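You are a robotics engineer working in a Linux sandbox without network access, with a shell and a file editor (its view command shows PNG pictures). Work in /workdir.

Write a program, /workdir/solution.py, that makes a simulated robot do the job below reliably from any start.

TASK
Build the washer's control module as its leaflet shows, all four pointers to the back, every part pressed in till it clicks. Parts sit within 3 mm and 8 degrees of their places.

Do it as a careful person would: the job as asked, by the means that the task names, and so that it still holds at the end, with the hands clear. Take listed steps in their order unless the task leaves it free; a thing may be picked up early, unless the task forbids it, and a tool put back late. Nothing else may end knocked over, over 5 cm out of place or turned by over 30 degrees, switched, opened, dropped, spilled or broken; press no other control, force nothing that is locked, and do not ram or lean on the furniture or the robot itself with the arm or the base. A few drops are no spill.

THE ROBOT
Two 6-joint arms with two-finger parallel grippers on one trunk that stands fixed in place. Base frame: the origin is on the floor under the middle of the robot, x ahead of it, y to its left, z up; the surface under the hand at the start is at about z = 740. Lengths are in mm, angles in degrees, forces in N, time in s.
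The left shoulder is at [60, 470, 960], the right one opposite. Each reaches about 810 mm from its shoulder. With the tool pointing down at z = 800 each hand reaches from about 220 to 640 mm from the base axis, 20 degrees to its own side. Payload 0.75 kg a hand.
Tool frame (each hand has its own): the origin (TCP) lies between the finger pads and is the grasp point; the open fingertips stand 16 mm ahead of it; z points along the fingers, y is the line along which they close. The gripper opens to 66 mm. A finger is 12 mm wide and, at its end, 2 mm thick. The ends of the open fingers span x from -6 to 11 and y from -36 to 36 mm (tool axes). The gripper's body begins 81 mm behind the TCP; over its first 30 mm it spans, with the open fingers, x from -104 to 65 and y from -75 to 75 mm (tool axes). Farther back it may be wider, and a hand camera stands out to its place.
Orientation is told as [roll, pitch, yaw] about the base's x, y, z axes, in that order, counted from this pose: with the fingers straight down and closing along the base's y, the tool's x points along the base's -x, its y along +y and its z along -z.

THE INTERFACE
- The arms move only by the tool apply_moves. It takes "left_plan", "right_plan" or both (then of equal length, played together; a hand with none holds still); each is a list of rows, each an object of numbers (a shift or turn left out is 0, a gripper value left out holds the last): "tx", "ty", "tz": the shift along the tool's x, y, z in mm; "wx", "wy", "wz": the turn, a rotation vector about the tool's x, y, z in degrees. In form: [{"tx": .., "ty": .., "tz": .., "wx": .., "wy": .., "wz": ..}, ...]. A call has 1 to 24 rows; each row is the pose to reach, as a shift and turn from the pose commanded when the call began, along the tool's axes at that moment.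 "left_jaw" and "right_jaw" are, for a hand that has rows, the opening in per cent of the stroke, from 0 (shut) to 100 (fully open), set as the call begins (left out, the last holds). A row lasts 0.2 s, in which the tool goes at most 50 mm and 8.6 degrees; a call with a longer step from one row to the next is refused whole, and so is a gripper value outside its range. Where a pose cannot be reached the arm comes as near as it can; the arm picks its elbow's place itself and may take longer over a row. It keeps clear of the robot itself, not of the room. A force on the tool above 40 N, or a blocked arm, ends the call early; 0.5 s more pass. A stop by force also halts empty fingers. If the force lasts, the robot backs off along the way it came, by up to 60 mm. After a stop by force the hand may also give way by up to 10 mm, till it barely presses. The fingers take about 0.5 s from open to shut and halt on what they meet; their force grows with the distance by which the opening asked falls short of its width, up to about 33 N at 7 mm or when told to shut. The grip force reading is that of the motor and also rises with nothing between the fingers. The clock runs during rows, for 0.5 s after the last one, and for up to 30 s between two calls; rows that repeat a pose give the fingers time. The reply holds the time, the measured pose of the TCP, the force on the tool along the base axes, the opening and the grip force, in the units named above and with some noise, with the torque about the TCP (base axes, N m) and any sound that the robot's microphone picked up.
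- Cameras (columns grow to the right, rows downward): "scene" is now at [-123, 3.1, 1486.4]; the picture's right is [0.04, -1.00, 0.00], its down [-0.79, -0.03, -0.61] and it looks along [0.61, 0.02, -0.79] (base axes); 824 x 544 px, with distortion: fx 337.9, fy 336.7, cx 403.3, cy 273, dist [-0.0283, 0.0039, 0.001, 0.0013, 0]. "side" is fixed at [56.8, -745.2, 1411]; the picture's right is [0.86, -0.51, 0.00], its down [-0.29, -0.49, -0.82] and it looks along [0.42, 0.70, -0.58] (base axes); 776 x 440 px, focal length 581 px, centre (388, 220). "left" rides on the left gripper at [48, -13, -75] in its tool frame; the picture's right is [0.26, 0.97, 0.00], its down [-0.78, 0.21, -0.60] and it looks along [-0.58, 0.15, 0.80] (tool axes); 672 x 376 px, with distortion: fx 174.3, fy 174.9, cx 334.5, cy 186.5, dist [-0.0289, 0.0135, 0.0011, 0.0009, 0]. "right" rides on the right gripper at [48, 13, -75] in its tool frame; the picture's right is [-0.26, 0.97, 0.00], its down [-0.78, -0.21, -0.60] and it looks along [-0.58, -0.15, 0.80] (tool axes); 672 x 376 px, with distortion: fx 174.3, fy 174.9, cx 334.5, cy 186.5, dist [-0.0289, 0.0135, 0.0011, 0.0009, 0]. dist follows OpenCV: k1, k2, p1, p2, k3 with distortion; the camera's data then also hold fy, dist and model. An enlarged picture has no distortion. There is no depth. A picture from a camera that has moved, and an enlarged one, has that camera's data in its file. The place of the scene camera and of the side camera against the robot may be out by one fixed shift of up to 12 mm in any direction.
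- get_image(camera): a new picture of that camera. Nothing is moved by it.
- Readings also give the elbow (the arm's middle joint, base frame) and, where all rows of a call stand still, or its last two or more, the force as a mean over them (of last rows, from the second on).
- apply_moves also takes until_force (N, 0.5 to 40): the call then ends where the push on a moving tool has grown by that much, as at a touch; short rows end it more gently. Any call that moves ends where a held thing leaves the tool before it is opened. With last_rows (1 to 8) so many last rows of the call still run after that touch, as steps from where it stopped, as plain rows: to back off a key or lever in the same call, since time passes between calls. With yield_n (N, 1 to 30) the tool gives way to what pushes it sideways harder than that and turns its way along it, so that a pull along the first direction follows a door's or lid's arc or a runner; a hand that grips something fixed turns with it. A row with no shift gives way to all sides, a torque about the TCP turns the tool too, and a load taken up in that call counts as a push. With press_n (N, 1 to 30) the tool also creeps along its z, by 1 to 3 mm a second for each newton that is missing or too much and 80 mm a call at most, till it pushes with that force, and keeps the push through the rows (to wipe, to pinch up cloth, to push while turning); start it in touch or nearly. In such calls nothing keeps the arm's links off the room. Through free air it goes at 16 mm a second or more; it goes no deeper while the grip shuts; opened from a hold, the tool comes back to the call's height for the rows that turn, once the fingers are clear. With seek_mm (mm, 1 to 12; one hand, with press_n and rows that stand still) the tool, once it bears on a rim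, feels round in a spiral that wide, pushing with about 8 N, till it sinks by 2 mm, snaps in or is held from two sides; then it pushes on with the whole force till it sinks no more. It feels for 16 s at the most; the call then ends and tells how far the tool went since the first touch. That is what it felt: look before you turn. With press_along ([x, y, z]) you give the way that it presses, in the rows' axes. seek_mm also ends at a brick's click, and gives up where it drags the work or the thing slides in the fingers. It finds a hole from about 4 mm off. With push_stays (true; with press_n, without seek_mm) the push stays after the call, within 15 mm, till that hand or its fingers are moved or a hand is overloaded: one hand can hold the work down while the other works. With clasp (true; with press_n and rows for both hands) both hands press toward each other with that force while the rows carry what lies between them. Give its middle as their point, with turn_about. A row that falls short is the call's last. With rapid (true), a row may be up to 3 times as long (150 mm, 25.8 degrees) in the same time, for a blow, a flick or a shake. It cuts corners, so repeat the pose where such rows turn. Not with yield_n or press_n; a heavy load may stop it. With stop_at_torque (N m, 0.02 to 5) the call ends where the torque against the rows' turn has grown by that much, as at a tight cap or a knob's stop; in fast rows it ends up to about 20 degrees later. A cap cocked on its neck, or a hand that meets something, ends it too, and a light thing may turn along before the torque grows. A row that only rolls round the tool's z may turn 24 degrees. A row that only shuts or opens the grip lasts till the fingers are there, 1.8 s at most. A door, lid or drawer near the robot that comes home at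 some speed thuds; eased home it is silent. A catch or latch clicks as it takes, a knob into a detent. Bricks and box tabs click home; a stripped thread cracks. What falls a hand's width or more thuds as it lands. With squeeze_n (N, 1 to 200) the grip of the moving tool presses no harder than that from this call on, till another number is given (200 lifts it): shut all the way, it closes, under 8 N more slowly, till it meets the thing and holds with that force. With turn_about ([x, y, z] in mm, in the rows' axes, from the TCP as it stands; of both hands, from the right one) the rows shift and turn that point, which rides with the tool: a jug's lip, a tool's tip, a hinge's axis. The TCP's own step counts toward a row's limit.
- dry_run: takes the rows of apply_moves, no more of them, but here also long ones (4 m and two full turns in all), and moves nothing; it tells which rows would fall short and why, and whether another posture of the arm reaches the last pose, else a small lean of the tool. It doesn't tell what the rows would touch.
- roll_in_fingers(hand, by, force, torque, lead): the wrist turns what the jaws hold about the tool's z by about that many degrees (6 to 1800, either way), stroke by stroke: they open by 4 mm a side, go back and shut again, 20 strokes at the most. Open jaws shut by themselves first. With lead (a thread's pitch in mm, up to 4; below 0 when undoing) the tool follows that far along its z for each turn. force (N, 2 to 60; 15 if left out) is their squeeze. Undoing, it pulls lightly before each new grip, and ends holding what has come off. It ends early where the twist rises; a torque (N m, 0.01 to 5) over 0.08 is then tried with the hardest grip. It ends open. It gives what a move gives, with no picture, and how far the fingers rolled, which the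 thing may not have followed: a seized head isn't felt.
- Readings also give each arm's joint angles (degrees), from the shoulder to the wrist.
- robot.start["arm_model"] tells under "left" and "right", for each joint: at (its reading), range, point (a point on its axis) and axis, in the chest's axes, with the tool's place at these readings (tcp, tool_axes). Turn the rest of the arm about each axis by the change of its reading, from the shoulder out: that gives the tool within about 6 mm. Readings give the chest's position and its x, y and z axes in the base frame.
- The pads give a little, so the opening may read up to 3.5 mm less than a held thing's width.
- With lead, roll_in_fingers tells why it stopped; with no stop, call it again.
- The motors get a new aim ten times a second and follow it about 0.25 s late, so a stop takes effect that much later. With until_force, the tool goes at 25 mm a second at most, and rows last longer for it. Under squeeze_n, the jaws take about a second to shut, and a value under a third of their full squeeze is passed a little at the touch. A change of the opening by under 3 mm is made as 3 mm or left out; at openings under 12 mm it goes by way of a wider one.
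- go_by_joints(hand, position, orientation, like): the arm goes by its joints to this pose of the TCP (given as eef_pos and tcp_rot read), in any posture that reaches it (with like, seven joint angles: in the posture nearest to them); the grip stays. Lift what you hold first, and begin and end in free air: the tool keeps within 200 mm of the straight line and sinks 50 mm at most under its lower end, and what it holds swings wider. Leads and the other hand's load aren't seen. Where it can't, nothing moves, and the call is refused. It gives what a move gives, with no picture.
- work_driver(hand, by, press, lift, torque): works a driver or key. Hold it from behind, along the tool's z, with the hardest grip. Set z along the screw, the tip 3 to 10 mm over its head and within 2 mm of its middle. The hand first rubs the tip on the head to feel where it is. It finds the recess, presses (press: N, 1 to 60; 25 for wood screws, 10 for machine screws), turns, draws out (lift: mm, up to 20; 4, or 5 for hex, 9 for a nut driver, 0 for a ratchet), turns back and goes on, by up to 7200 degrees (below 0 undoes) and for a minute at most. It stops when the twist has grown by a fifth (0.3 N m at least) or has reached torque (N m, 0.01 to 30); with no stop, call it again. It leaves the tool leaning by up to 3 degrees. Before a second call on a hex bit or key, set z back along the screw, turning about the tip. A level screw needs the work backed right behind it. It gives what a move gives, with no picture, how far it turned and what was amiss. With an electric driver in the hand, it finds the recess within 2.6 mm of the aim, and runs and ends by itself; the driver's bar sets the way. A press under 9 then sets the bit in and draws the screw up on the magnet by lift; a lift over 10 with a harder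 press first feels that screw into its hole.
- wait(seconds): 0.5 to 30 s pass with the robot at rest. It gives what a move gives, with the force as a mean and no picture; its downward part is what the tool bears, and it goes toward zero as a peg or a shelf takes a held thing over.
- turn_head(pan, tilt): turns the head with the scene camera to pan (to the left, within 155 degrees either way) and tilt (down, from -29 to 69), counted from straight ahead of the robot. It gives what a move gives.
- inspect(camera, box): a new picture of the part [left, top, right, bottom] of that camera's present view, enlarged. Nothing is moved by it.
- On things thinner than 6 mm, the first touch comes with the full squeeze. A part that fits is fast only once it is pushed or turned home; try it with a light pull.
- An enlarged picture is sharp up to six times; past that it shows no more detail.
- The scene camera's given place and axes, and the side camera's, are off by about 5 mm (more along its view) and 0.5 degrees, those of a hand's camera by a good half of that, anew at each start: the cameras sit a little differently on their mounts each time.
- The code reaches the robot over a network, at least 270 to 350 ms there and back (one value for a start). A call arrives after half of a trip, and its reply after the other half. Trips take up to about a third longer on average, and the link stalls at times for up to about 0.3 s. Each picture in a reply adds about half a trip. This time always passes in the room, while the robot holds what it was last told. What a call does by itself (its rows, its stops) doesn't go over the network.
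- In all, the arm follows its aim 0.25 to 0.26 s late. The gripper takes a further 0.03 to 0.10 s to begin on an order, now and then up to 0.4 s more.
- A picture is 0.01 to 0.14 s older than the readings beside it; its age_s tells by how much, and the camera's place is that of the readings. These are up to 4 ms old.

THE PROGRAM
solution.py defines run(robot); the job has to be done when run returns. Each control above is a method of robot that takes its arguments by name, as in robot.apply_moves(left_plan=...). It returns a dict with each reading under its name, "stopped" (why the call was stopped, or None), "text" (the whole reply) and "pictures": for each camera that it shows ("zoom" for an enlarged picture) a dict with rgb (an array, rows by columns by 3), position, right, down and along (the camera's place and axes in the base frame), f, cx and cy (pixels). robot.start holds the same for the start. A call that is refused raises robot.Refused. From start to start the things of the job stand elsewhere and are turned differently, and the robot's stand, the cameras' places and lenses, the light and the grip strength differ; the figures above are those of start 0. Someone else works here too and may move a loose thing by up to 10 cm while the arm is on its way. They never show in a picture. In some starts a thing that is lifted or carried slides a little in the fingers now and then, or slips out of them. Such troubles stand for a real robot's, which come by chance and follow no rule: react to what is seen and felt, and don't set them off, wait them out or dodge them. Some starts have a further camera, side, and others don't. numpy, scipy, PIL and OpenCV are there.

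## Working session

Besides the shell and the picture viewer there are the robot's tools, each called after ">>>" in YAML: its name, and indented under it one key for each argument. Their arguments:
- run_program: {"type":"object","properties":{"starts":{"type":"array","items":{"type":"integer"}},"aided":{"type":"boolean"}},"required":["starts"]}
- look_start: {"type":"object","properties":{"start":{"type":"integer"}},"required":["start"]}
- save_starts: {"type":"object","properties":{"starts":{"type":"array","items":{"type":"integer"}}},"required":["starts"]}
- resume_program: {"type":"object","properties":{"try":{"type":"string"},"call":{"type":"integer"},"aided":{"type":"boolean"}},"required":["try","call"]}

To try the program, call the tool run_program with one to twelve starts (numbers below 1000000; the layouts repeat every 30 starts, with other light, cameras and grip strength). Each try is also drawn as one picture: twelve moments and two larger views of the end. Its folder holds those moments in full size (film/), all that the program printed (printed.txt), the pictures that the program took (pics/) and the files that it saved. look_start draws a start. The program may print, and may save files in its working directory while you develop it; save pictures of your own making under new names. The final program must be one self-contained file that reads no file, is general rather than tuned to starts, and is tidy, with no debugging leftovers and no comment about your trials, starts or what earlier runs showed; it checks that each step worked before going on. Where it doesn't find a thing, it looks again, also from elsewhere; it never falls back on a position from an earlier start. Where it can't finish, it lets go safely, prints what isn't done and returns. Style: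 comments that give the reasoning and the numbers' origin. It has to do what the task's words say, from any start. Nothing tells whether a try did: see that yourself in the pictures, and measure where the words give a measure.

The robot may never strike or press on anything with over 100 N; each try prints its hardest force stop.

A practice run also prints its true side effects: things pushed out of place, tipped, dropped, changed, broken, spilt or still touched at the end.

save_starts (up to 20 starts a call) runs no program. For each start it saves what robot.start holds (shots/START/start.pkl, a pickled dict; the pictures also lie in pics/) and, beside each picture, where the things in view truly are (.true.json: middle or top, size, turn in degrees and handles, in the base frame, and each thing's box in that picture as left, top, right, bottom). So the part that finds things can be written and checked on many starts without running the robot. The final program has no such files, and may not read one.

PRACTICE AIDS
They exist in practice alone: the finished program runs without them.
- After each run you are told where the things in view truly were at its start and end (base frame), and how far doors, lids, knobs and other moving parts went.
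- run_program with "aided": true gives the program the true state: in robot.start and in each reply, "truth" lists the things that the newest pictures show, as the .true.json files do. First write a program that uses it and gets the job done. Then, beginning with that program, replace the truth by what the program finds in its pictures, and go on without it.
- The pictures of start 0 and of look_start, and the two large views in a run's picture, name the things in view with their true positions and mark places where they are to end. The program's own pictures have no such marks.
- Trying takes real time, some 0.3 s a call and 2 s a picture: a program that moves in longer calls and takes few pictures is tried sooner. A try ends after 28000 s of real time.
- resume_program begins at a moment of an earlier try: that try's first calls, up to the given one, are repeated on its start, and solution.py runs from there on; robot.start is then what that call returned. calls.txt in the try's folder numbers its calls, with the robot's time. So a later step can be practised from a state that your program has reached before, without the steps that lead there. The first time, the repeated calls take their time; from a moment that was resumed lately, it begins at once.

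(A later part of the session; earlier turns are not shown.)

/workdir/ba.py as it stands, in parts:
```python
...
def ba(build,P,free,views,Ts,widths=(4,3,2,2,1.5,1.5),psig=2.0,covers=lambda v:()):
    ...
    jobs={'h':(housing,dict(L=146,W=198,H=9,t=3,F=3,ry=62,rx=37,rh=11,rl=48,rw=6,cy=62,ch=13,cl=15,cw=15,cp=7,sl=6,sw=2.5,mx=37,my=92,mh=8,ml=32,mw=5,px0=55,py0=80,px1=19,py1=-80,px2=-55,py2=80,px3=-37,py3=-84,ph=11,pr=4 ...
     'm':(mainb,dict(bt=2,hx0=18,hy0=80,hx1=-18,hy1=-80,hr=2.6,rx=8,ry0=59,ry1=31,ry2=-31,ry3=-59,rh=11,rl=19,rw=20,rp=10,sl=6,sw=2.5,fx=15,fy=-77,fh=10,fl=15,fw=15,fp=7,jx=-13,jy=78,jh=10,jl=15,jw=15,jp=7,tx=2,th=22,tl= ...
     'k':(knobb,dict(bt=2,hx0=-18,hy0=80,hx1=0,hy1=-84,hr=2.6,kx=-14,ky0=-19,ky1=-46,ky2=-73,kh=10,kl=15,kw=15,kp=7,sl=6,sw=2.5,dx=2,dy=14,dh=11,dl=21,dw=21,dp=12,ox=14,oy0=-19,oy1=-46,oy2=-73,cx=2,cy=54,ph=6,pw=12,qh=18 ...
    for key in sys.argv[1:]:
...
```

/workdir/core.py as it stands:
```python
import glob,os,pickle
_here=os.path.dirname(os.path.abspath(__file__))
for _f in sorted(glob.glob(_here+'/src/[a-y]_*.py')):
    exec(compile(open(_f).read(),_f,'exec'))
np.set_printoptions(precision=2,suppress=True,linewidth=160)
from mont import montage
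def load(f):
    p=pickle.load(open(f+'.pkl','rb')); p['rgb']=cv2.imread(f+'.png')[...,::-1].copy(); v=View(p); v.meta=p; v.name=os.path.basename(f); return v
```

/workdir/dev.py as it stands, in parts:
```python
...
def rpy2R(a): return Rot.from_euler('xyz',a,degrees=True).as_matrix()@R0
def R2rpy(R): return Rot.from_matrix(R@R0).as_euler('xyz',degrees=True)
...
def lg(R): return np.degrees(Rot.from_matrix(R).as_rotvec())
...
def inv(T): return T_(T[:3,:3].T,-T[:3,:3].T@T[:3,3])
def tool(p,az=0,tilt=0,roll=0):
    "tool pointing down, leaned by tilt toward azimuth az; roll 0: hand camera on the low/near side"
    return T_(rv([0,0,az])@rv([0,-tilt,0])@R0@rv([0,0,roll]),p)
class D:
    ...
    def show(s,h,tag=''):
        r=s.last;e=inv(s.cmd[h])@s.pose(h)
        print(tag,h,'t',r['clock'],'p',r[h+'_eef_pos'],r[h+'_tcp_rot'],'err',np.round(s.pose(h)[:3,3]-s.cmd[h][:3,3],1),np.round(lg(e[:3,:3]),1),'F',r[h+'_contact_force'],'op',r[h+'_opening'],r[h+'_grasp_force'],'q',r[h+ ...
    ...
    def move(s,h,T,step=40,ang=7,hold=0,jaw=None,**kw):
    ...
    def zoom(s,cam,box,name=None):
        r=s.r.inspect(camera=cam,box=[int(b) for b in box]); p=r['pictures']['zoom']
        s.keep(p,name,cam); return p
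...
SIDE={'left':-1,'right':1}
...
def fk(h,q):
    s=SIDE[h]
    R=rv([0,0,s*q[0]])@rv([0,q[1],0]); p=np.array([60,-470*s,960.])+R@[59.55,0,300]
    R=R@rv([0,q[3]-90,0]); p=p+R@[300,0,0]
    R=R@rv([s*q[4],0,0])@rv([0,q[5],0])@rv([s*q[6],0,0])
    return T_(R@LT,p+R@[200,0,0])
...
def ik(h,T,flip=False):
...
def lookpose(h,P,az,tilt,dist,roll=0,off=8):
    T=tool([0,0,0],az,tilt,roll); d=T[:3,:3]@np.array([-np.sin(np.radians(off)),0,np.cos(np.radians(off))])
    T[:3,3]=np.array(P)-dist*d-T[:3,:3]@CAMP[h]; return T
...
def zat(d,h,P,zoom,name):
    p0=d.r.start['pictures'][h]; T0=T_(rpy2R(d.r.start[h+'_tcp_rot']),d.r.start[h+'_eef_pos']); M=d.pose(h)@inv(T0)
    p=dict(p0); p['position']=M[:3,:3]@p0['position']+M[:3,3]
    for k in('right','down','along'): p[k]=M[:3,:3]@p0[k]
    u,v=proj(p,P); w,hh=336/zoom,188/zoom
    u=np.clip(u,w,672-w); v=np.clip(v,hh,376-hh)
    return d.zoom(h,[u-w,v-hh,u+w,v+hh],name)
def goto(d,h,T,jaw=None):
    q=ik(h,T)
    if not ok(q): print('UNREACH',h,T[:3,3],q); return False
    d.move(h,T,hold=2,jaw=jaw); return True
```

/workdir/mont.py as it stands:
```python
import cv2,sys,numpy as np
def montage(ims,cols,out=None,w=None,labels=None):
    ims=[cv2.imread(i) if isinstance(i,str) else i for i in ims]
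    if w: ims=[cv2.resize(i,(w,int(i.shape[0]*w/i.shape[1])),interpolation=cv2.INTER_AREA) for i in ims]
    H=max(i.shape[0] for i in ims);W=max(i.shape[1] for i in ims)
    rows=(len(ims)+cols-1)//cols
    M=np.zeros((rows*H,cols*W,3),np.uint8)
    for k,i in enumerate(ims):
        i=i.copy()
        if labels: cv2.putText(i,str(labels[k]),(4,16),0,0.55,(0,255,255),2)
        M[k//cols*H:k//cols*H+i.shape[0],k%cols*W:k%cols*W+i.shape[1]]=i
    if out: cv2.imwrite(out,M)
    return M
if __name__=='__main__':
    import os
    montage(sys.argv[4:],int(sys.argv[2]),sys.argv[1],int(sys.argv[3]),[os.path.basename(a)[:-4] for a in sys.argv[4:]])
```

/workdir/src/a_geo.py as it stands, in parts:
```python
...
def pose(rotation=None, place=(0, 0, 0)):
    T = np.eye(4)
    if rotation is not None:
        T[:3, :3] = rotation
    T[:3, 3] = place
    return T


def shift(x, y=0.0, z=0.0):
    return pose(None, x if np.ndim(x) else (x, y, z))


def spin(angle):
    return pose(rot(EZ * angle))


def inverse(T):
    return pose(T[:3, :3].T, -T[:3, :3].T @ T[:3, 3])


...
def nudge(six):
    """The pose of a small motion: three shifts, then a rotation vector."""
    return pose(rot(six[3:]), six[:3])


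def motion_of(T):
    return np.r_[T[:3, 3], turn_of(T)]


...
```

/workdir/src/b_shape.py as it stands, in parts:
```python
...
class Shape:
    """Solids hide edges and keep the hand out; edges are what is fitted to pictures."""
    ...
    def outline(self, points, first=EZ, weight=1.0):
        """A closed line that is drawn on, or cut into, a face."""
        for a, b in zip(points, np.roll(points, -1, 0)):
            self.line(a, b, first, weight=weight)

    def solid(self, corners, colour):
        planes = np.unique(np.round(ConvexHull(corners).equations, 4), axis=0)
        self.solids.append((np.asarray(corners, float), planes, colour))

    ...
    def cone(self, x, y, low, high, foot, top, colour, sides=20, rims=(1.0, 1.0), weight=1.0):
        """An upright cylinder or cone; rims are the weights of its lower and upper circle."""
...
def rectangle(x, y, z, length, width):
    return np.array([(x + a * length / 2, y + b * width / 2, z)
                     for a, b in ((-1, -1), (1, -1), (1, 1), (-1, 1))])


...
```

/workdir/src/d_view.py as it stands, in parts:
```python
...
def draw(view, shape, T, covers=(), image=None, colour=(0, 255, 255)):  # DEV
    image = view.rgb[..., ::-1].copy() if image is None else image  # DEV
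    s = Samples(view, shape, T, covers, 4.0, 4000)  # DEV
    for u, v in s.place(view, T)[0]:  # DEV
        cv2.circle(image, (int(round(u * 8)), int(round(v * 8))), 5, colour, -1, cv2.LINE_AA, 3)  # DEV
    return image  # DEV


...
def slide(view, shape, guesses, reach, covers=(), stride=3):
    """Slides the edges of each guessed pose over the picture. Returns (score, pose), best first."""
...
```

View /workdir/tmp/m.png

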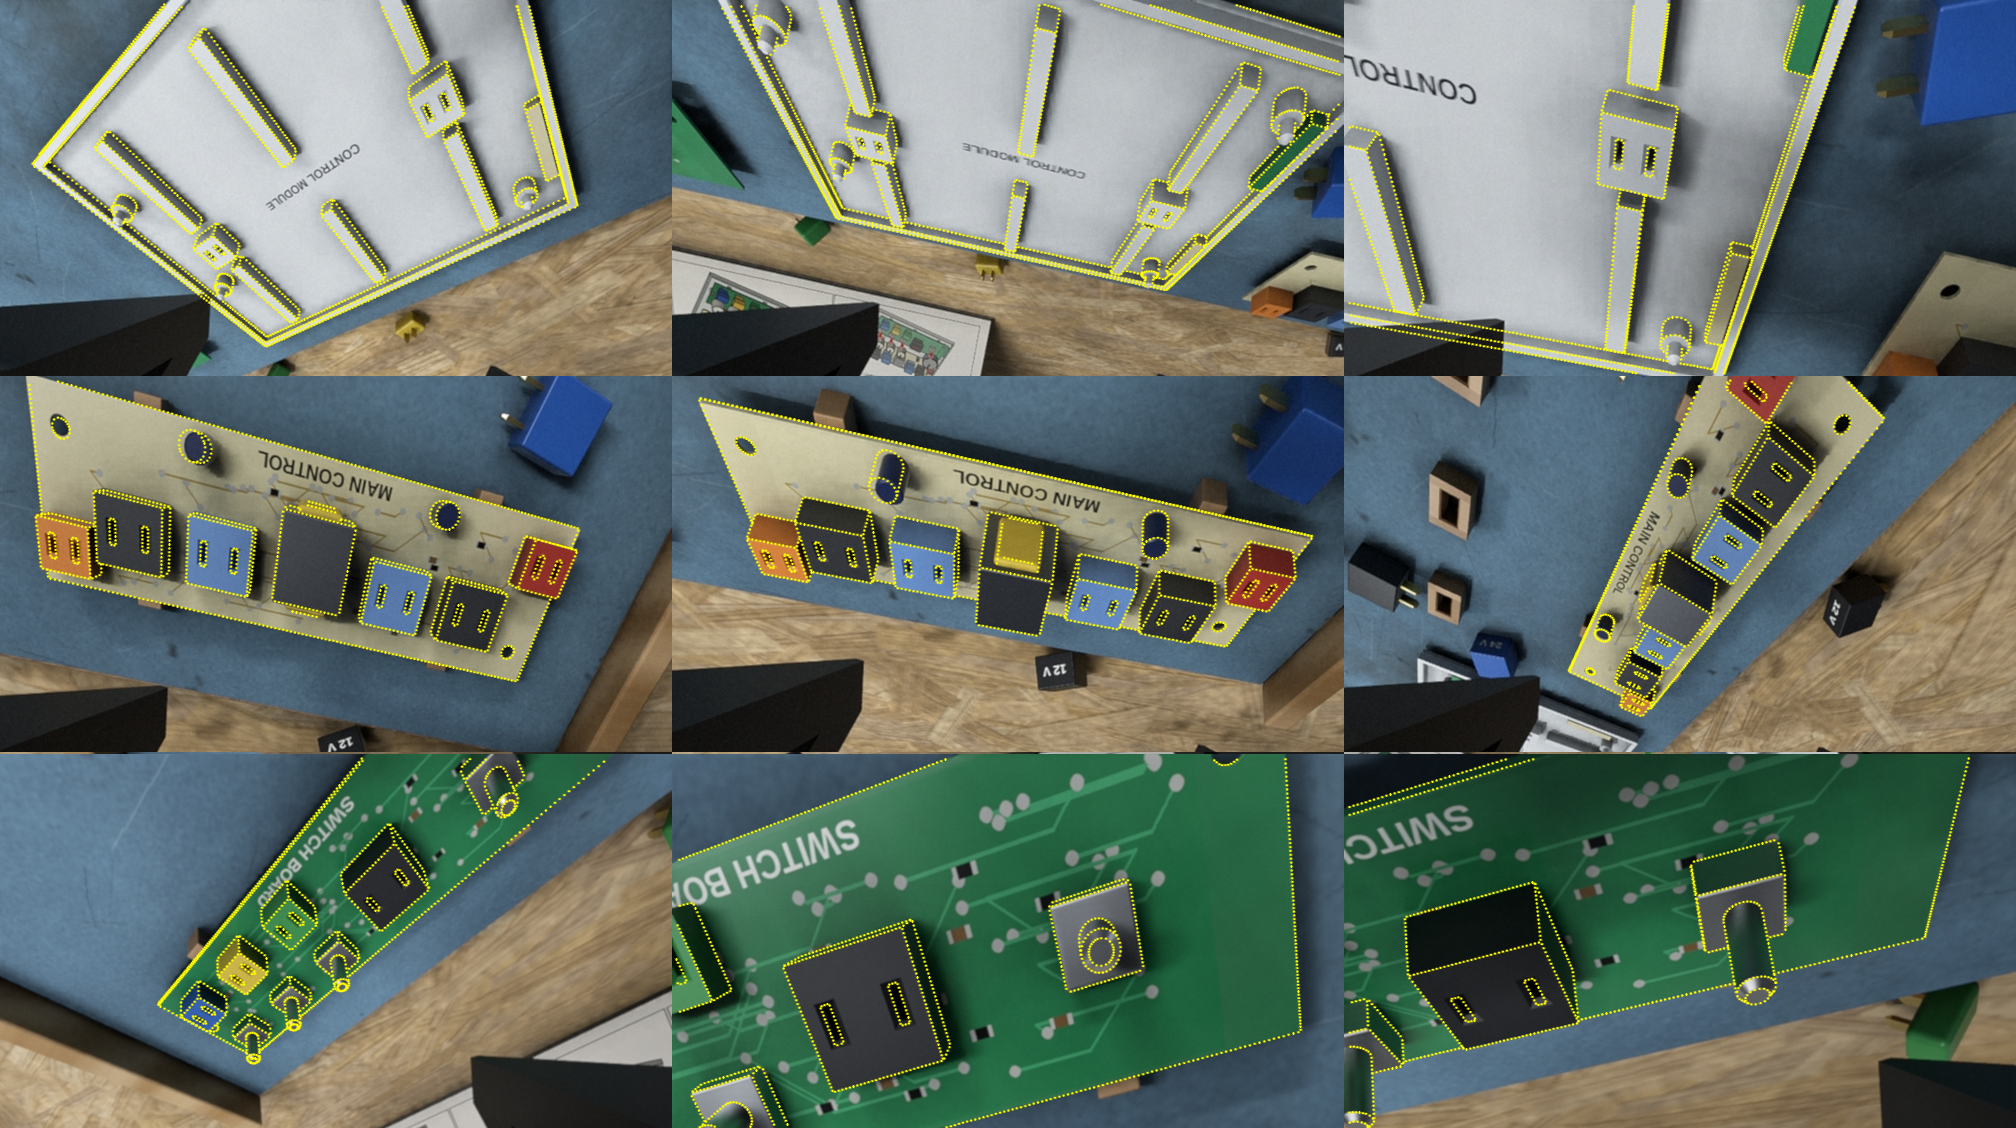

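```bash
cd /workdir; cat > ba2.py <<'E'
from ba import *
def blades(s,p):
    for k in(-1,1):
        y=k*p['pp']/2; L=p['pl']
        s.box(0,y,-L+p['tp'],0,p['bw'],p['bt'],'g',weight=0.5)
        s.solid(np.r_[rectangle(0,y,-L+p['tp'],p['bw'],p['bt']),rectangle(0,y,-L,p['bw']*.5,p['bt']*.4)],'g')
        s.outline(rectangle(0,y,-L,p['bw']*.5,p['bt']*.4),-EZ,.5)
def plug(p):
    s=Shape(); s.box(0,0,0,p['h'],p['l'],p['w'],'c',p['r']); blades(s,p); return s
def clip(p):
    s=Shape(); s.box(0,0,0,p['ph'],p['l'],p['w'],'c',p['r']); s.box(0,0,p['ph']-1,p['h'],p['kl'],p['kw'],'c',p['r']); blades(s,p); return s
def knob(p):
    s=Shape(); s.cone(0,0,0,p['h0'],p['r0'],p['r1'],'w',32,rims=(.3,.5)); s.cone(0,0,p['h0'],p['h'],p['r1'],p['r2'],'w',32,rims=(0,1))
    s.box((p['a']+p['b'])/2,0,p['h'],p['h']+.3,p['b']-p['a'],p['pw'],'r'); return s
def lying(x,y,z,az,h,narrow=False):
    "z axis (top end) toward az"
    R=rot([0,0,az])@rot([0,90,0])@(rot([0,0,90]) if narrow else np.eye(3))
    return pose(R,np.array([x,y,z])-R[:,2]*h/2)
def search(v,sh,mk,h):
    best=[]
    for sc,T1 in slide(v,sh,[mk(a) for a in range(0,360,10)],150,stride=5)[:6]:
        r=fit([v],sh,T1,[6,6,6,4,4,4],widths=(10,8,6,4,3,2)); best.append(r)
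    return max(best,key=lambda r:r[1])[0]
R='runs/005_start0/'
B=dict(bw=4.5,bt=1.2,tp=2)
if __name__=='__main__':
  jobs=[('rel',plug,dict(B,h=20,l=16,w=20,r=.8,pp=10,pl=8),lambda a:lying(500,268,762,a,20),['rel0','rel1'],['w']),
  ('jum',plug,dict(B,h=15,l=12,w=15,r=.8,pp=7,pl=7),lambda a:lying(336,236,759,a,15),['jum0','jum1'],['w']),
  ('fus',plug,dict(B,h=17,l=10,w=15,r=.8,pp=7,pl=7),lambda a:lying(370,289,759,a,17),['fus0','fus1'],['w']),
  ('bk',plug,dict(B,h=11,l=13,w=18,r=1.5,pp=7,pl=7),lambda a:lying(360,185,760,a,11),['bk0'],['w','l']),
  ('dis',plug,dict(B,h=13,l=20,w=28,r=.8,pp=12,pl=8),lambda a:shift(335,53,762)@spin(a),['dis0','dis1'],['w']),
  ('clip',clip,dict(B,h=17,ph=3,l=26,w=14,kl=11,kw=12,r=.6,pp=7,pl=7),lambda a:lying(350,-167,762,a,12,True),['clip0','clip1'],['l']),
  ('clipb',clip,dict(B,h=17,ph=3,l=26,w=14,kl=11,kw=12,r=.6,pp=7,pl=7),lambda a:lying(368,-73,762,a,12,True),['clipb0','clipb1'],['l']),
  ('kn',knob,dict(h0=17,h=18.5,r0=10.5,r1=10,r2=9,a=.5,b=9,pw=2),lambda a:shift(375,-219,755)@spin(a),['kn0','kn1'],['r0']),
  ('dial',knob,dict(h0=17,h=18.5,r0=19,r1=18.5,r2=17.5,a=3,b=17,pw=2),lambda a:shift(429,-364,755)@spin(a),['dial0','dial1'],['r0'])]
  ims=[]
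  for key,build,P,mk,names,fixed in jobs:
    vs=[load(R+n) for n in names]; Ts=[search(v,build(P),mk,0) for v in vs]; print(key)
    P,Ts=ba(build,P,[k for k in P if k not in fixed],vs,Ts,(6,5,4,3,3,2,2,1.5),1.0)
    ims+=[draw(v,build(P),T) for v,T in zip(vs,Ts)]
  montage(ims,4,'tmp/m.png',490)
E
python3 - <<'E'
import pickle
for k in 'mk':
    P,Ts=pickle.load(open(f'/workdir/tmp/ba_{k}.pkl','rb')); P['bt']=1.8
    pickle.dump((P,Ts),open(f'/workdir/tmp/ba_{k}.pkl','wb'))
E
sed -i "s/shift(556,200,763),\[\])/shift(556,200,763),['bt'])/; s/shift(556,-260,763),\[\])/shift(556,-260,763),['bt'])/" ba.py; python3 ba.py m k | grep -v '\['; time python3 ba2.py
```

```text
hx0=16.91(0.06) hy0=79.86(0.06) hx1=-17.05(0.06) hy1=-80.06(0.06) hr=2.59(0.03) rx=6.19(0.02) ry0=57.93(0.03) ry1=29.93(0.03) ry2=-30.07(0.03) ry3=-58.05(0.03) rh=10.46(0.03) rl=20.01(0.03) rw=20.06(0.02) rp=9.88(0.07) sl=7.34(0.11) sw=1.71(0.06) fx=14.13(0.06) fy=-77.99(0.04) fh=10.49(0.06) fl=15.10(0.08) fw=15.08(0.05) fp=7.14(0.19) jx=-13.81(0.03) jy=77.94(0.03) jh=10.55(0.05) jl=15.07(0.04) jw=15.10(0.04) jp=6.22(0.12) tx=0.19(0.04) th=22.06(0.05) tl=26.06(0.06) tw=22.03(0.06) c0=2.53(0.10) c1=18.91(0.10) cl=30.37(0.15) cw=12.30(0.12) ax=-20.76(0.04) ay=39.86(0.03) ah=9.75(0.06) ar=3.93(0.02)
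hx0=-17.03(0.07) hy0=79.96(0.09) hx1=-1.20(0.06) hy1=-84.14(0.07) hr=2.67(0.04) kx=-13.98(0.02) ky0=-16.07(0.04) ky1=-44.10(0.04) ky2=-72.10(0.03) kh=9.41(0.04) kl=14.22(0.03) kw=14.14(0.02) kp=6.97(0.06) sl=6.53(0.08) sw=1.64(0.05) dx=2.08(0.03) dy=15.99(0.05) dh=10.39(0.04) dl=21.14(0.05) dw=21.06(0.04) dp=12.32(0.13) ox=13.04(0.03) oy0=-16.10(0.04) oy1=-44.12(0.04) oy2=-72.15(0.03) cx=2.11(0.04) cy=56.07(0.04) ph=6.07(0.03) pw=13.04(0.02) qh=19.14(0.05) qr=2.98(0.01) th=20.37(0.04) tr=1.87(0.02)
rel
bw=5.56(0.20) bt=1.21(0.07) tp=1.80(0.71) h=20.39(0.05) l=16.57(0.12) r=0.70(0.22) pp=10.15(0.09) pl=8.20(0.71)
share [0.92 0.95]
jum
bw=2.45(0.19) bt=1.26(0.07) tp=1.69(0.71) h=14.76(0.08) l=12.23(0.34) r=-0.01(0.21) pp=7.29(0.07) pl=7.31(0.71)
share [0.83 0.87]
fus
bw=4.02(0.16) bt=1.36(0.06) tp=1.84(0.72) h=16.94(0.08) l=10.18(0.28) r=0.68(0.34) pp=7.24(0.09) pl=7.16(0.72)
share [0.95 0.85]
bk
bw=4.20(0.97) bt=1.22(0.06) tp=1.96(0.71) h=10.70(0.12) r=1.95(0.45) pp=6.79(0.07) pl=7.04(0.71)
share [1.]
dis
bw=4.50(1.00) bt=1.20(1.00) tp=2.00(1.00) h=13.24(0.14) l=19.95(0.05) r=1.00(0.25) pp=12.00(1.00) pl=8.00(1.00)
share [0.98 0.89]
clip
bw=4.84(0.07) bt=1.55(0.14) tp=2.22(0.08) h=17.06(0.07) ph=3.03(0.05) w=13.70(0.21) kl=12.12(0.05) kw=11.09(0.16) r=0.22(0.13) pp=6.48(0.14) pl=7.61(0.07)
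share [0.94 0.9 ]
clipb
bw=4.60(0.07) bt=1.01(0.19) tp=1.82(0.14) h=16.64(0.07) ph=2.87(0.05) w=13.02(0.21) kl=11.72(0.06) kw=11.52(0.28) r=-0.35(0.14) pp=7.00(0.16) pl=7.35(0.15)
share [0.9  0.87]
kn
h0=16.93(0.70) h=18.61(0.70) r1=10.66(0.08) r2=9.37(0.07) a=0.61(0.06) b=9.48(0.09) pw=2.24(0.05)
share [0.86 0.57]
dial
h0=17.01(0.66) h=18.36(0.66) r1=18.68(0.08) r2=17.45(0.07) a=2.80(0.17) b=16.68(0.10) pw=2.20(0.03)
share [0.97 0.59]
real	0m7.999s
user	0m8.107s
sys	0m0.092s
```

View /workdir/tmp/m.png

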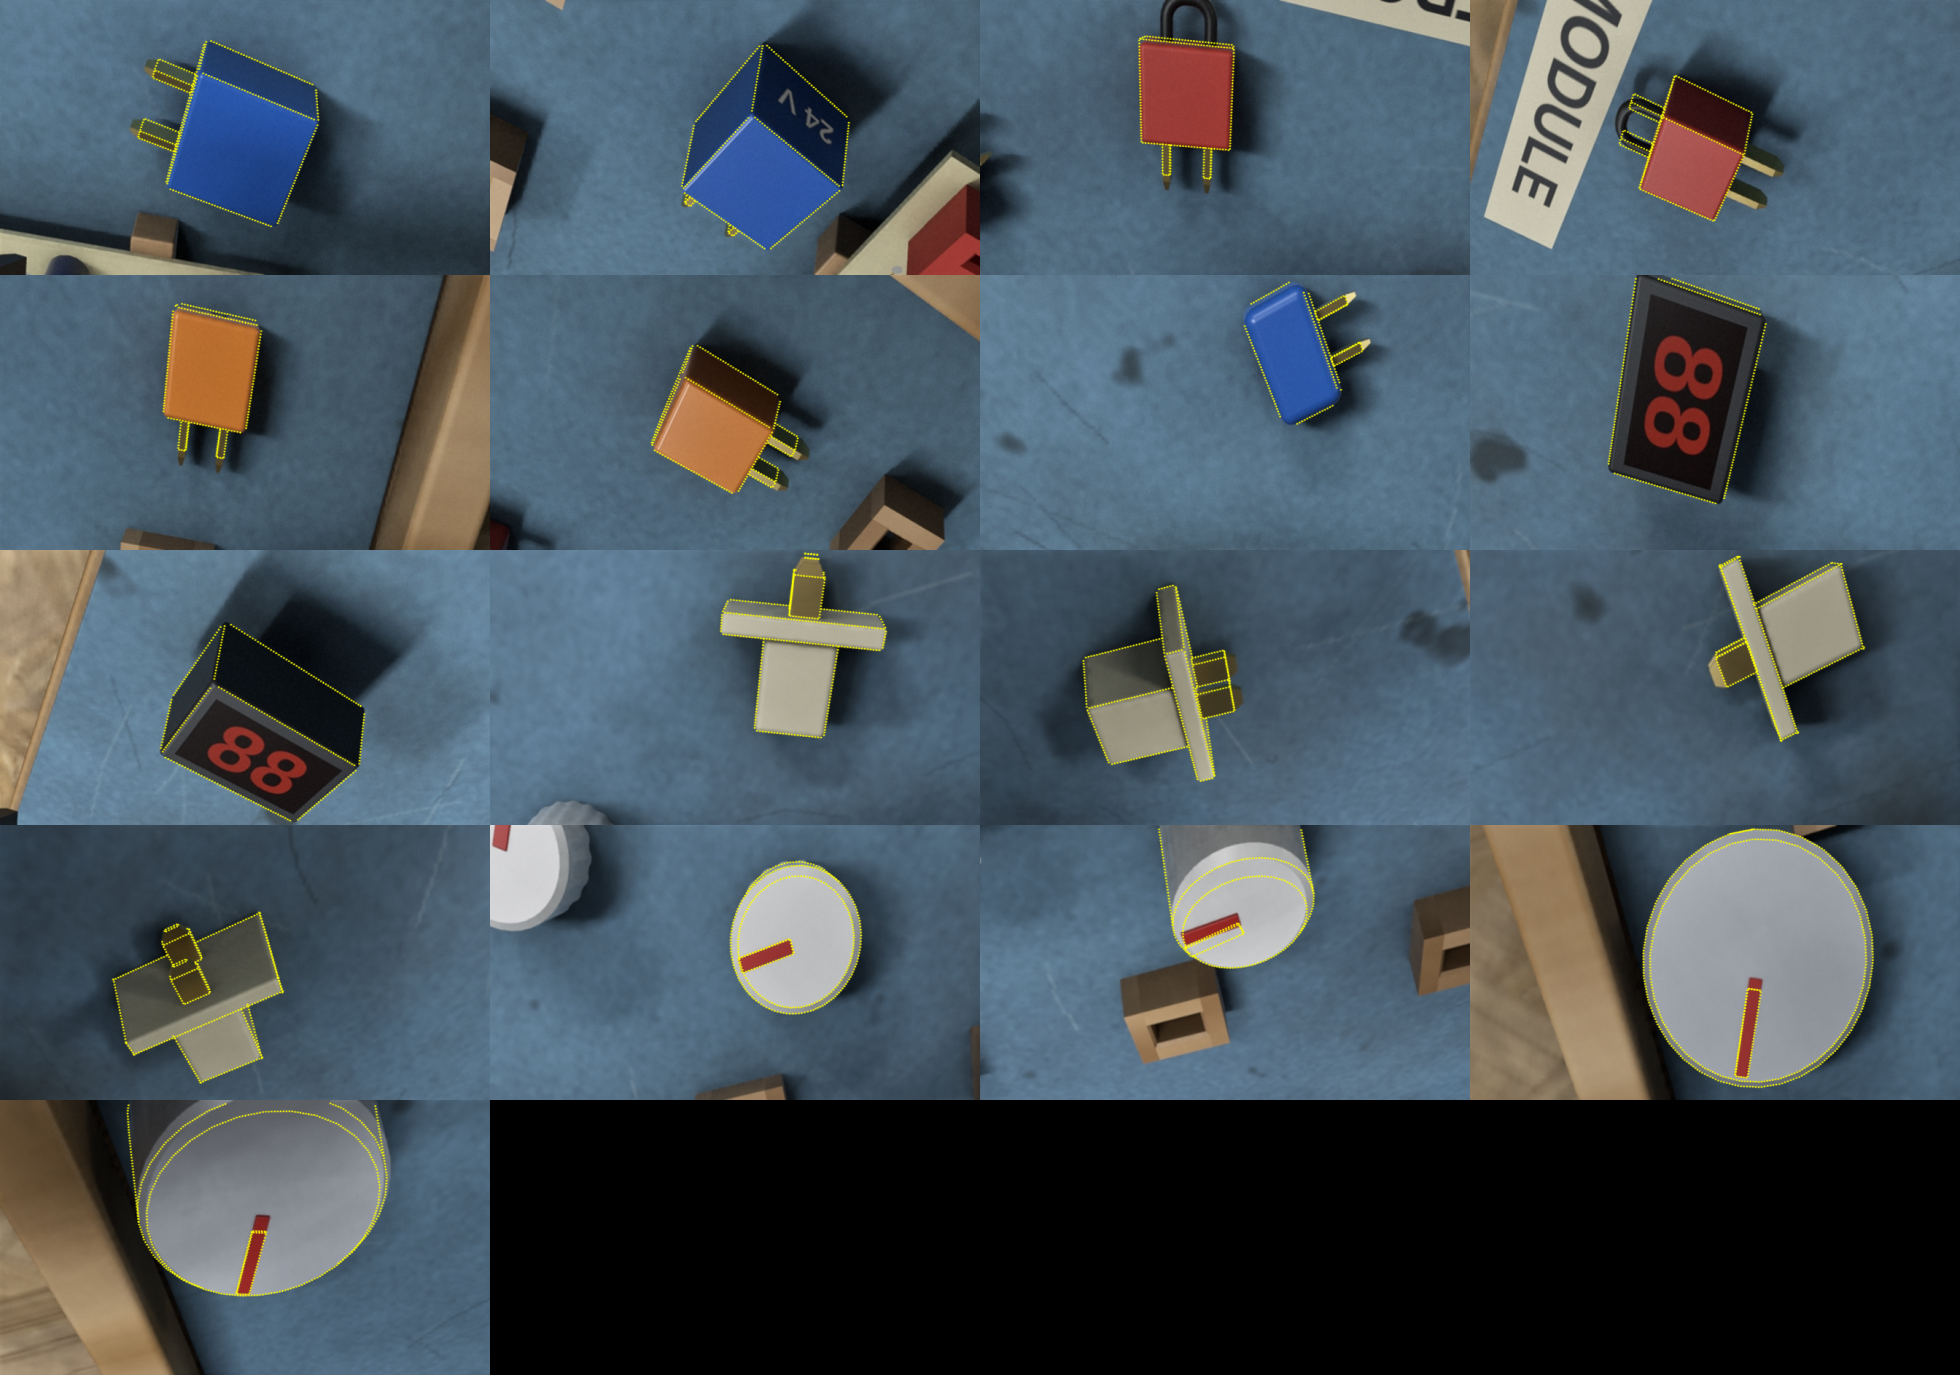

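```bash
cd /workdir; cat > cal.py <<'E'
from ba import *
import dev
from scipy.optimize import least_squares
R='runs/005_start0/'
names={'h':'h1 h3 hl0 hl1 hR0 hR1 hr0 hr1','m':'m0 m1 m2 m3 ml0 ml1 mr1','k':'k0 k1 k2 k3 kl0 kl1 kr0 kr1'}
obs={'left':[],'right':[]}
for k in names:
    P,Ts=pickle.load(open(f'tmp/ba_{k}.pkl','rb'))
    for n,T in zip(names[k].split(),Ts):
        v=load(R+n); h=v.meta['cam']; r=v.meta['read']
        if n=='hl1': continue
        Tt=pose(dev.rpy2R(r[h+'_tcp_rot']),r[h+'_eef_pos'])
        obs[h].append((k,n,np.array(r[h+'_joint angles']),inverse(Tt)@v.T,inverse(v.T)@T,Tt))
true={'m':shift(556,200,763),'k':shift(556,-260,763)}
def frames(h,q):
    s=dev.SIDE[h]; out=[]
    Rm=rot([0,0,s*q[0]]); p=np.array([60,-470*s,960.]); out.append((p,s*EZ)); out.append((p,Rm[:,1]))
    Rm=Rm@rot([0,q[1],0]); p=p+Rm@[59.55,0,300]; out.append((p,Rm[:,1]))
    Rm=Rm@rot([0,q[3]-90,0]); p=p+Rm@[300,0,0]; out.append((p,s*Rm[:,0]))
    Rm=Rm@rot([s*q[4],0,0]); out.append((p,Rm[:,1])); Rm=Rm@rot([0,q[5],0]); out.append((p,s*Rm[:,0]))
    return out,Rm@rot([s*q[6],0,0])
def torques(h,q):
    f,Rm=frames(h,q); 
    ms=[(0.79,(f[1][0]+f[2][0])/2+ (f[2][0]-f[1][0])*.2,2),(0.75,(f[2][0]+f[3][0])/2+(f[3][0]-f[2][0])*.1,3),(0.8,f[3][0]+Rm@[110,0,15],6)]
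    return np.array([sum(m*np.cross(c-p,[0,0,-9.81e-3])@a for m,c,n in ms if j<n) for j,(p,a) in enumerate(f)])
def model(h,x,q):
    t=torques(h,q); d=x[:6]+x[6:12]*t+x[18:24]*np.tanh(t/0.03); qq=q.copy(); qq[[0,1,3,4,5,6]]+=d
    return dev.fk(h,qq)@nudge(x[12:18])
for h in obs:
  for label,sig in(('off+mount',np.r_[[3]*6,[1e-3]*6,3,3,3,.4,.4,.4,[1e-3]*6]),('+sag',np.r_[[3]*6,[3]*6,3,3,3,.4,.4,.4,[1e-3]*6]),('+free mount',np.r_[[3]*6,[3]*6,10,10,10,3,3,3,[1e-3]*6]),('+lash',np.r_[[3]*6,[3]*6,3,3,3,.4,.4,.4,[1]*6])):
    def res(x,raw=False):
        true['h']=shift(520+x[24],-30+x[25],751+x[26])@spin(x[27]); r=[]
        for k,n,q,C,O,Tt in obs[h]:
            e=motion_of(inverse(true[k])@model(h,x,q)@C@O); r.append(e if raw else e/[.5,.5,.5,.1,.1,.1])
        return np.array(r) if raw else np.r_[np.ravel(r),x[:24]/sig,x[24:]/[5,5,1,1]]
    x=least_squares(res,np.zeros(28)).x; print(h,label,'rms',np.sqrt((res(x,True)**2).mean(0))); print('   ',x[:6],x[6:12],x[12:18],x[18:24],x[24:])
  for k,n,q,C,O,Tt in obs[h]:
    print(n,q,torques(h,q),motion_of(inverse(Tt)@true[k]@inverse(O)@inverse(C)))
E
python3 cal.py
```

```text
left off+mount rms [0.43 0.48 0.6  0.12 0.17 0.1 ]
    [ 1.17  1.09 -1.14 -3.22  0.73 -0.3 ] [ 0. -0. -0. -0. -0.  0.] [-0.57  2.79 -3.23 -0.28  0.14  0.01] [-0.  0. -0. -0. -0.  0.] [-0.92  0.15  2.93  0.07]
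left +sag rms [0.39 0.53 0.45 0.09 0.13 0.06]
    [ 1.18  1.55 -1.37 -3.23  0.82 -0.23] [-0.   -0.05  0.03 -0.5  -0.67  0.12] [-0.05  2.92 -3.3  -0.27  0.32  0.  ] [-0.  0. -0.  0.  0.  0.] [-0.38 -0.23  3.78  0.07]
left +free mount rms [0.38 0.53 0.44 0.09 0.13 0.05]
    [ 1.19  1.58 -1.41 -3.23  0.82 -0.12] [-0.   -0.05  0.03 -0.52 -0.68  0.12] [-0.05  2.97 -3.37 -0.28  0.32  0.12] [ 0.  0. -0.  0.  0.  0.] [-0.4  -0.22  3.79  0.07]
left +lash rms [0.37 0.49 0.46 0.09 0.13 0.05]
    [ 1.19  1.44 -1.25 -3.26  0.73 -0.23] [-0.   -0.05  0.04 -0.69 -0.66  0.11] [-0.29  3.09 -3.41 -0.3   0.28  0.  ] [-0.    0.16 -0.14  0.12  0.09  0.42] [-0.33 -0.2   3.83  0.07]
h1 [45.7 44.7  0.  54.7 -0.5 55.7  0.9] [ 0.    9.33  4.1   0.01  0.47 -0.  ] [ 0.36 -1.09  1.92 -2.56  0.54  3.23]
h3 [ 63.6  47.4   0.   63.8 -49.5  56.5  87.5] [0.   9.13 3.74 0.58 0.03 0.  ] [-0.97 -5.45 -5.7  -0.22 -2.6   2.99]
hl0 [ 46.3  56.7   0.   43.1 -15.4  66.8  50.4] [0.   9.75 3.91 0.29 0.26 0.  ] [ 1.35 -0.8  -1.93 -2.24 -1.91  2.65]
m0 [26.7 53.7  0.  36.2  0.4 90.  26.2] [0.   9.5  3.79 0.05 0.11 0.  ] [-1.41  1.35  0.94 -3.28 -0.34  1.49]
m1 [ 38.1  24.5   0.  101.8 -40.5  33.1  68.8] [ 0.    7.1   3.41  0.3   0.2  -0.  ] [-1.82 -4.79 -1.44 -0.92 -1.36  4.04]
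m2 [ 14.8  28.2   0.   86.3  31.9  51.7 -72.2] [ 0.    7.66  3.65 -0.4   0.16  0.  ] [0.1  0.1  6.05 0.19 2.98 3.28]
m3 [ 42.1  33.6   0.   79.9 -33.   60.7  87. ] [0.   7.99 3.54 0.46 0.03 0.  ] [-0.65 -3.69 -3.71 -0.42 -2.78  2.91]
ml0 [21.7 50.4  0.  52.1  0.4 77.4 21.5] [0.   9.25 3.7  0.04 0.11 0.  ] [-0.88  1.04  0.69 -3.59 -0.22  2.09]
ml1 [ 31.2  27.8   0.  108.2 -64.5  21.8  88.2] [ 0.    7.06  3.09  0.23  0.01 -0.  ] [-1.85 -7.24 -0.78 -0.45 -1.05  4.32]
mr1 [ 42.   34.    0.   92.9 -52.9  32.5  83. ] [0.   7.9  3.42 0.34 0.08 0.  ] [-1.51 -6.38 -1.6  -0.4  -1.46  4.02]
right off+mount rms [0.66 0.91 1.25 0.15 0.15 0.13]
    [ 0.7   1.12 -1.31 -2.81  2.49  1.88] [-0. -0. -0. -0.  0.  0.] [-4.51 -0.02  1.72  0.12  0.11  0.03] [ 0.  0. -0. -0. -0.  0.] [-0.43  1.63  4.06  0.01]
right +sag rms [0.54 0.9  0.72 0.16 0.17 0.12]
    [ 0.71  1.62 -1.17 -2.79  2.41  1.91] [-0.   -0.06 -0.07 -0.38  0.8  -0.12] [-4.05 -0.29  2.06  0.16  0.2   0.03] [-0.  0. -0.  0. -0. -0.] [-0.59  1.47  4.61 -0.02]
right +free mount rms [0.54 0.9  0.72 0.16 0.17 0.12]
    [ 0.71  1.6  -1.16 -2.79  2.41  0.97] [-0.   -0.06 -0.07 -0.38  0.8  -0.11] [-4.06 -0.36  2.12  0.16  0.21  0.97] [ 0.  0. -0.  0. -0. -0.] [-0.58  1.49  4.62 -0.02]
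right +lash rms [0.49 0.76 0.78 0.16 0.17 0.12]
    [ 0.73  1.57 -1.32 -2.84  2.44  1.93] [-0.   -0.08  0.03 -0.89  0.93  0.01] [-4.38 -0.54  1.75  0.17  0.15  0.03] [ 0.    0.17 -0.15  0.2  -0.09  0.04] [-0.59  1.08  4.43  0.  ]
hR0 [ 49.5  47.2   0.   47.7 -15.7  72.4  52.7] [0.   9.31 3.93 0.31 0.25 0.  ] [-3.54 -4.17  3.76  3.49 -0.6   0.43]
hR1 [ 37.6  39.7   0.   66.8  11.8  52.3 -27.5] [ 0.    8.84  3.94 -0.17  0.4   0.  ] [ 1.9   1.74  6.98  0.87  3.45 -0.44]
hr0 [ 41.4  45.    0.   65.4 -15.5  54.8  48.7] [0.   9.01 3.76 0.25 0.28 0.  ] [-3.06 -2.92  3.92  3.31 -0.19 -0.45]
hr1 [ 30.3  36.3   0.   88.3  34.5  30.2 -55.7] [ 0.    8.18  3.52 -0.24  0.31  0.  ] [ 0.65  7.72  8.2  -1.38  2.83 -1.05]
k0 [21.  44.8  0.  52.9  0.7 82.1 20.6] [0.   8.99 3.76 0.03 0.11 0.  ] [-2.09 -3.54  3.99  3.6   1.31  0.95]
k1 [ 30.8  18.9   0.  110.6 -40.1  26.6  63.6] [ 0.    6.5   3.33  0.23  0.25 -0.  ] [-4.95 -2.24  6.06  2.36 -0.4  -1.14]
k2 [  7.4  26.1   0.   89.9  34.1  54.  -80.2] [ 0.    7.38  3.56 -0.43  0.09  0.  ] [-0.99  5.66  8.6  -1.97  2.68 -0.46]
k3 [ 36.4  26.6   0.   91.8 -34.   53.4  85.4] [0.   7.33 3.46 0.42 0.05 0.  ] [-8.53 -1.93  3.02  1.76 -2.15 -0.28]
kl0 [25.3 55.4  0.  42.3  0.4 82.1 25.4] [0.   9.55 3.75 0.04 0.11 0.  ] [-2.02 -4.11  4.09  3.82  1.04  1.01]
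kl1 [ 35.6  30.7   0.  102.5 -58.3  25.8  85. ] [ 0.    7.4   3.19  0.27  0.05 -0.  ] [-7.44 -1.25  6.08  2.13 -1.35 -1.07]
kr0 [15.7 45.3  0.  61.8  0.8 72.6 15.7] [0.   8.9  3.63 0.02 0.12 0.  ] [-1.69 -2.66  3.88  3.32  1.6   0.5 ]
kr1 [ 23.2  24.    0.  115.1 -73.   15.   91.1] [ 0.    6.63  2.99  0.16 -0.01  0.  ] [-7.8  -0.75  7.12  2.02 -1.1  -1.3 ]
```

```bash
cd /workdir
cat > exp.py <<'E'
def run(robot):
    d=D(robot); L=[]
    def absolute(h,T):
        d.last=robot.go_by_joints(hand=h,position=T[:3,3].tolist(),orientation=R2rpy(T[:3,:3]).tolist(),like=ik(h,T).tolist()); d.cmd[h]=T; print(d.last['text'][-200:]); d.show(h,'abs')
    absolute('right',tool([300,-400,1050]))
    absolute('left',tool([430,130,830],0,35))
    h='left'; q0=ik(h,d.cmd[h])
    def rec(tag): L.append((tag,ik(h,d.cmd[h]),{k:v for k,v in d.last.items() if k not in('pictures','text')}))
    def seq(qs):
        rows=[]
        for q in qs:
            e=inv(d.cmd[h])@fk(h,q); rows.append(dict(zip(('tx','ty','tz','wx','wy','wz'),map(float,np.r_[e[:3,3],lg(e[:3,:3])]))))
        d.last=robot.apply_moves(left_plan=rows); d.cmd[h]=fk(h,qs[-1])
    rec('start')
    m=np.array([1,1,0,-1,1,1,1.])
    for a in list(np.arange(.25,2.01,.25))+list(np.arange(1.75,-2.01,-.25))+list(np.arange(-1.75,.01,.25)):
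        seq([q0+a*m]); rec('ramp')
    for i in range(4):
        d.last=robot.wait(seconds=1); rec('wait')
    for sg in(1,-1,1,-1):
        seq([q0+sg*2*m]*3); rec('big')
        seq([q0]*3); rec('back')
        d.last=robot.wait(seconds=2); rec('wait')
    for sg in(1,-1):
      for amp in(1.,2.):
        seq([q0+sg*2*m]*3); rec('big')
        seq([q0+sg*amp*m*(-1)**i*(1-i/12) for i in range(13)]); rec('dither')
        seq([q0+sg*2*m]*3); rec('big')
        seq([q0+sg*amp*m*(-1)**(i//2)*(1-i/16) for i in range(17)]); rec('dither2')
    pickle.dump(L,open('fr.pkl','wb'))
    # calibration views of the boards, then the gripper
    for i,(az,tilt) in enumerate([(0,10),(-60,25),(30,30)]):
        if goto(d,'left',lookpose('left',[556,200,765],az,tilt,200)): zat(d,'left',[556,200,765],2.6,f'm{i}')
    P=np.array([400,30,930.])
    d.move('left',tool(P),hold=2,jaw=30)
    d.zoom('left',[335-112,160-63,335+112,160+63],'own0')
    k=0
    for roll in(0,90,180):
        goto(d,'left',tool(P,0,0,-roll))
        for dist,z,up in((170,5,0),(300,1.8,90)):
            if goto(d,'right',lookpose('right',P+[0,0,up],90,75,dist,roll=0)): zat(d,'right',P+[0,0,up],z,f'g{k}')
            k+=1
E
cat dev.py exp.py > solution.py
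```

```text
(no output)
```

>>> run_program:
  starts: [0]

```text
start 0: the program ran to its end; ended at 153 s after 89 calls; force stops 0; side effects: none; picture: runs/006_start0/film.png
truly, at the start (base frame, mm): nylon clip middle [368.0, -73.0, 758.0], turned 99.0 degrees; nylon clip middle [350.0, -167.0, 758.0], turned -19.0 degrees; main circuit board middle [556.0, 200.0, 773.0], turned -90.0 degrees; knob circuit board middle [556.0, -260.0, 772.0], turned -90.0 degrees; black relay middle [639.0, 232.0, 750.0], turned -58.0 degrees; blue relay middle [504.0, 265.0, 759.0], turned 170.0 degrees; blue relay middle [490.0, 90.0, 759.0], turned -159.0 degrees; black relay middle [435.0, 116.0, 759.0], turned -97.0 degrees; jumper plug middle [340.0, 236.0, 757.0], turned -84.0 degrees; plug-in fuse middle [372.0, 289.0, 756.0], turned -90.0 degrees; cycle dial middle [429.0, -364.0, 760.0], turned -112.0 degrees; option knob middle [375.0, -219.0, 760.0], turned -175.0 degrees; option knob middle [387.0, -32.0, 760.0], turned -58.0 degrees; option knob middle [352.0, -261.0, 760.0], turned 57.0 degrees; display module middle [335.0, 53.0, 761.0], turned -4.0 degrees; green key middle [634.0, -160.0, 748.0], turned -82.0 degrees
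truly, at the end (base frame, mm): nylon clip middle [368.0, -73.0, 758.0], turned 99.0 degrees; nylon clip middle [350.0, -167.0, 758.0], turned -19.0 degrees; main circuit board middle [556.0, 200.0, 773.0], turned -90.0 degrees; knob circuit board middle [556.0, -260.0, 772.0], turned -90.0 degrees; black relay middle [639.0, 232.0, 750.0], turned -58.0 degrees; blue relay middle [504.0, 265.0, 759.0], turned 170.0 degrees; blue relay middle [490.0, 90.0, 759.0], turned -159.0 degrees; black relay middle [435.0, 116.0, 759.0], turned -97.0 degrees; jumper plug middle [340.0, 236.0, 757.0], turned -84.0 degrees; plug-in fuse middle [372.0, 289.0, 756.0], turned -90.0 degrees; cycle dial middle [429.0, -364.0, 760.0], turned -112.0 degrees; option knob middle [375.0, -219.0, 760.0], turned -175.0 degrees; option knob middle [387.0, -32.0, 760.0], turned -58.0 degrees; option knob middle [352.0, -261.0, 760.0], turned 57.0 degrees; display module middle [335.0, 53.0, 761.0], turned -4.0 degrees; green key middle [634.0, -160.0, 748.0], turned -82.0 degrees
, 0.0, 112.6, 0.2, 88.1, 16.3]
right_elbow: [20.0, -481.8, 1262.9]
chest position: [-0.0, 0.0, 960.1]
chest axes: [[1.0, -0.0001, 0.0], [0.0001, 1.0, 0.0], [0.0, 0.0, 1.0]]
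head pan, tilt: [2.1, 52.5]
abs right t 1.8 p [301.7, -398.6, 1044.7] [-0.3, 1.5, 0.0] err [ 1.7  1.4 -5.3] [ 0.3  1.5 -0. ] F [3.3, 1.3, 2.9] op 66.1 0.1 q [16.3, -19.1, 0.0, 112.6, 0.2, 88.1, 16.3] None
, -19.2, 0.0, 112.9, 0.2, 87.9, 16.2]
right_elbow: [19.1, -482.0, 1262.9]
chest position: [-0.0, 0.0, 960.1]
chest axes: [[1.0, 0.0, 0.0], [0.0, 1.0, 0.0], [0.0, 0.0, 1.0]]
head pan, tilt: [2.1, 52.5]
abs left t 3.9 p [430.7, 132.0, 829.4] [0.2, -34.9, 0.2] err [ 0.7  2.  -0.6] [-0.3  0.1 -0.2] F [1.2, -1.0, 1.7] op 66.1 0.2 q [52.9, 29.6, 0.0, 101.7, -49.6, 37.1, 90.7] None
```

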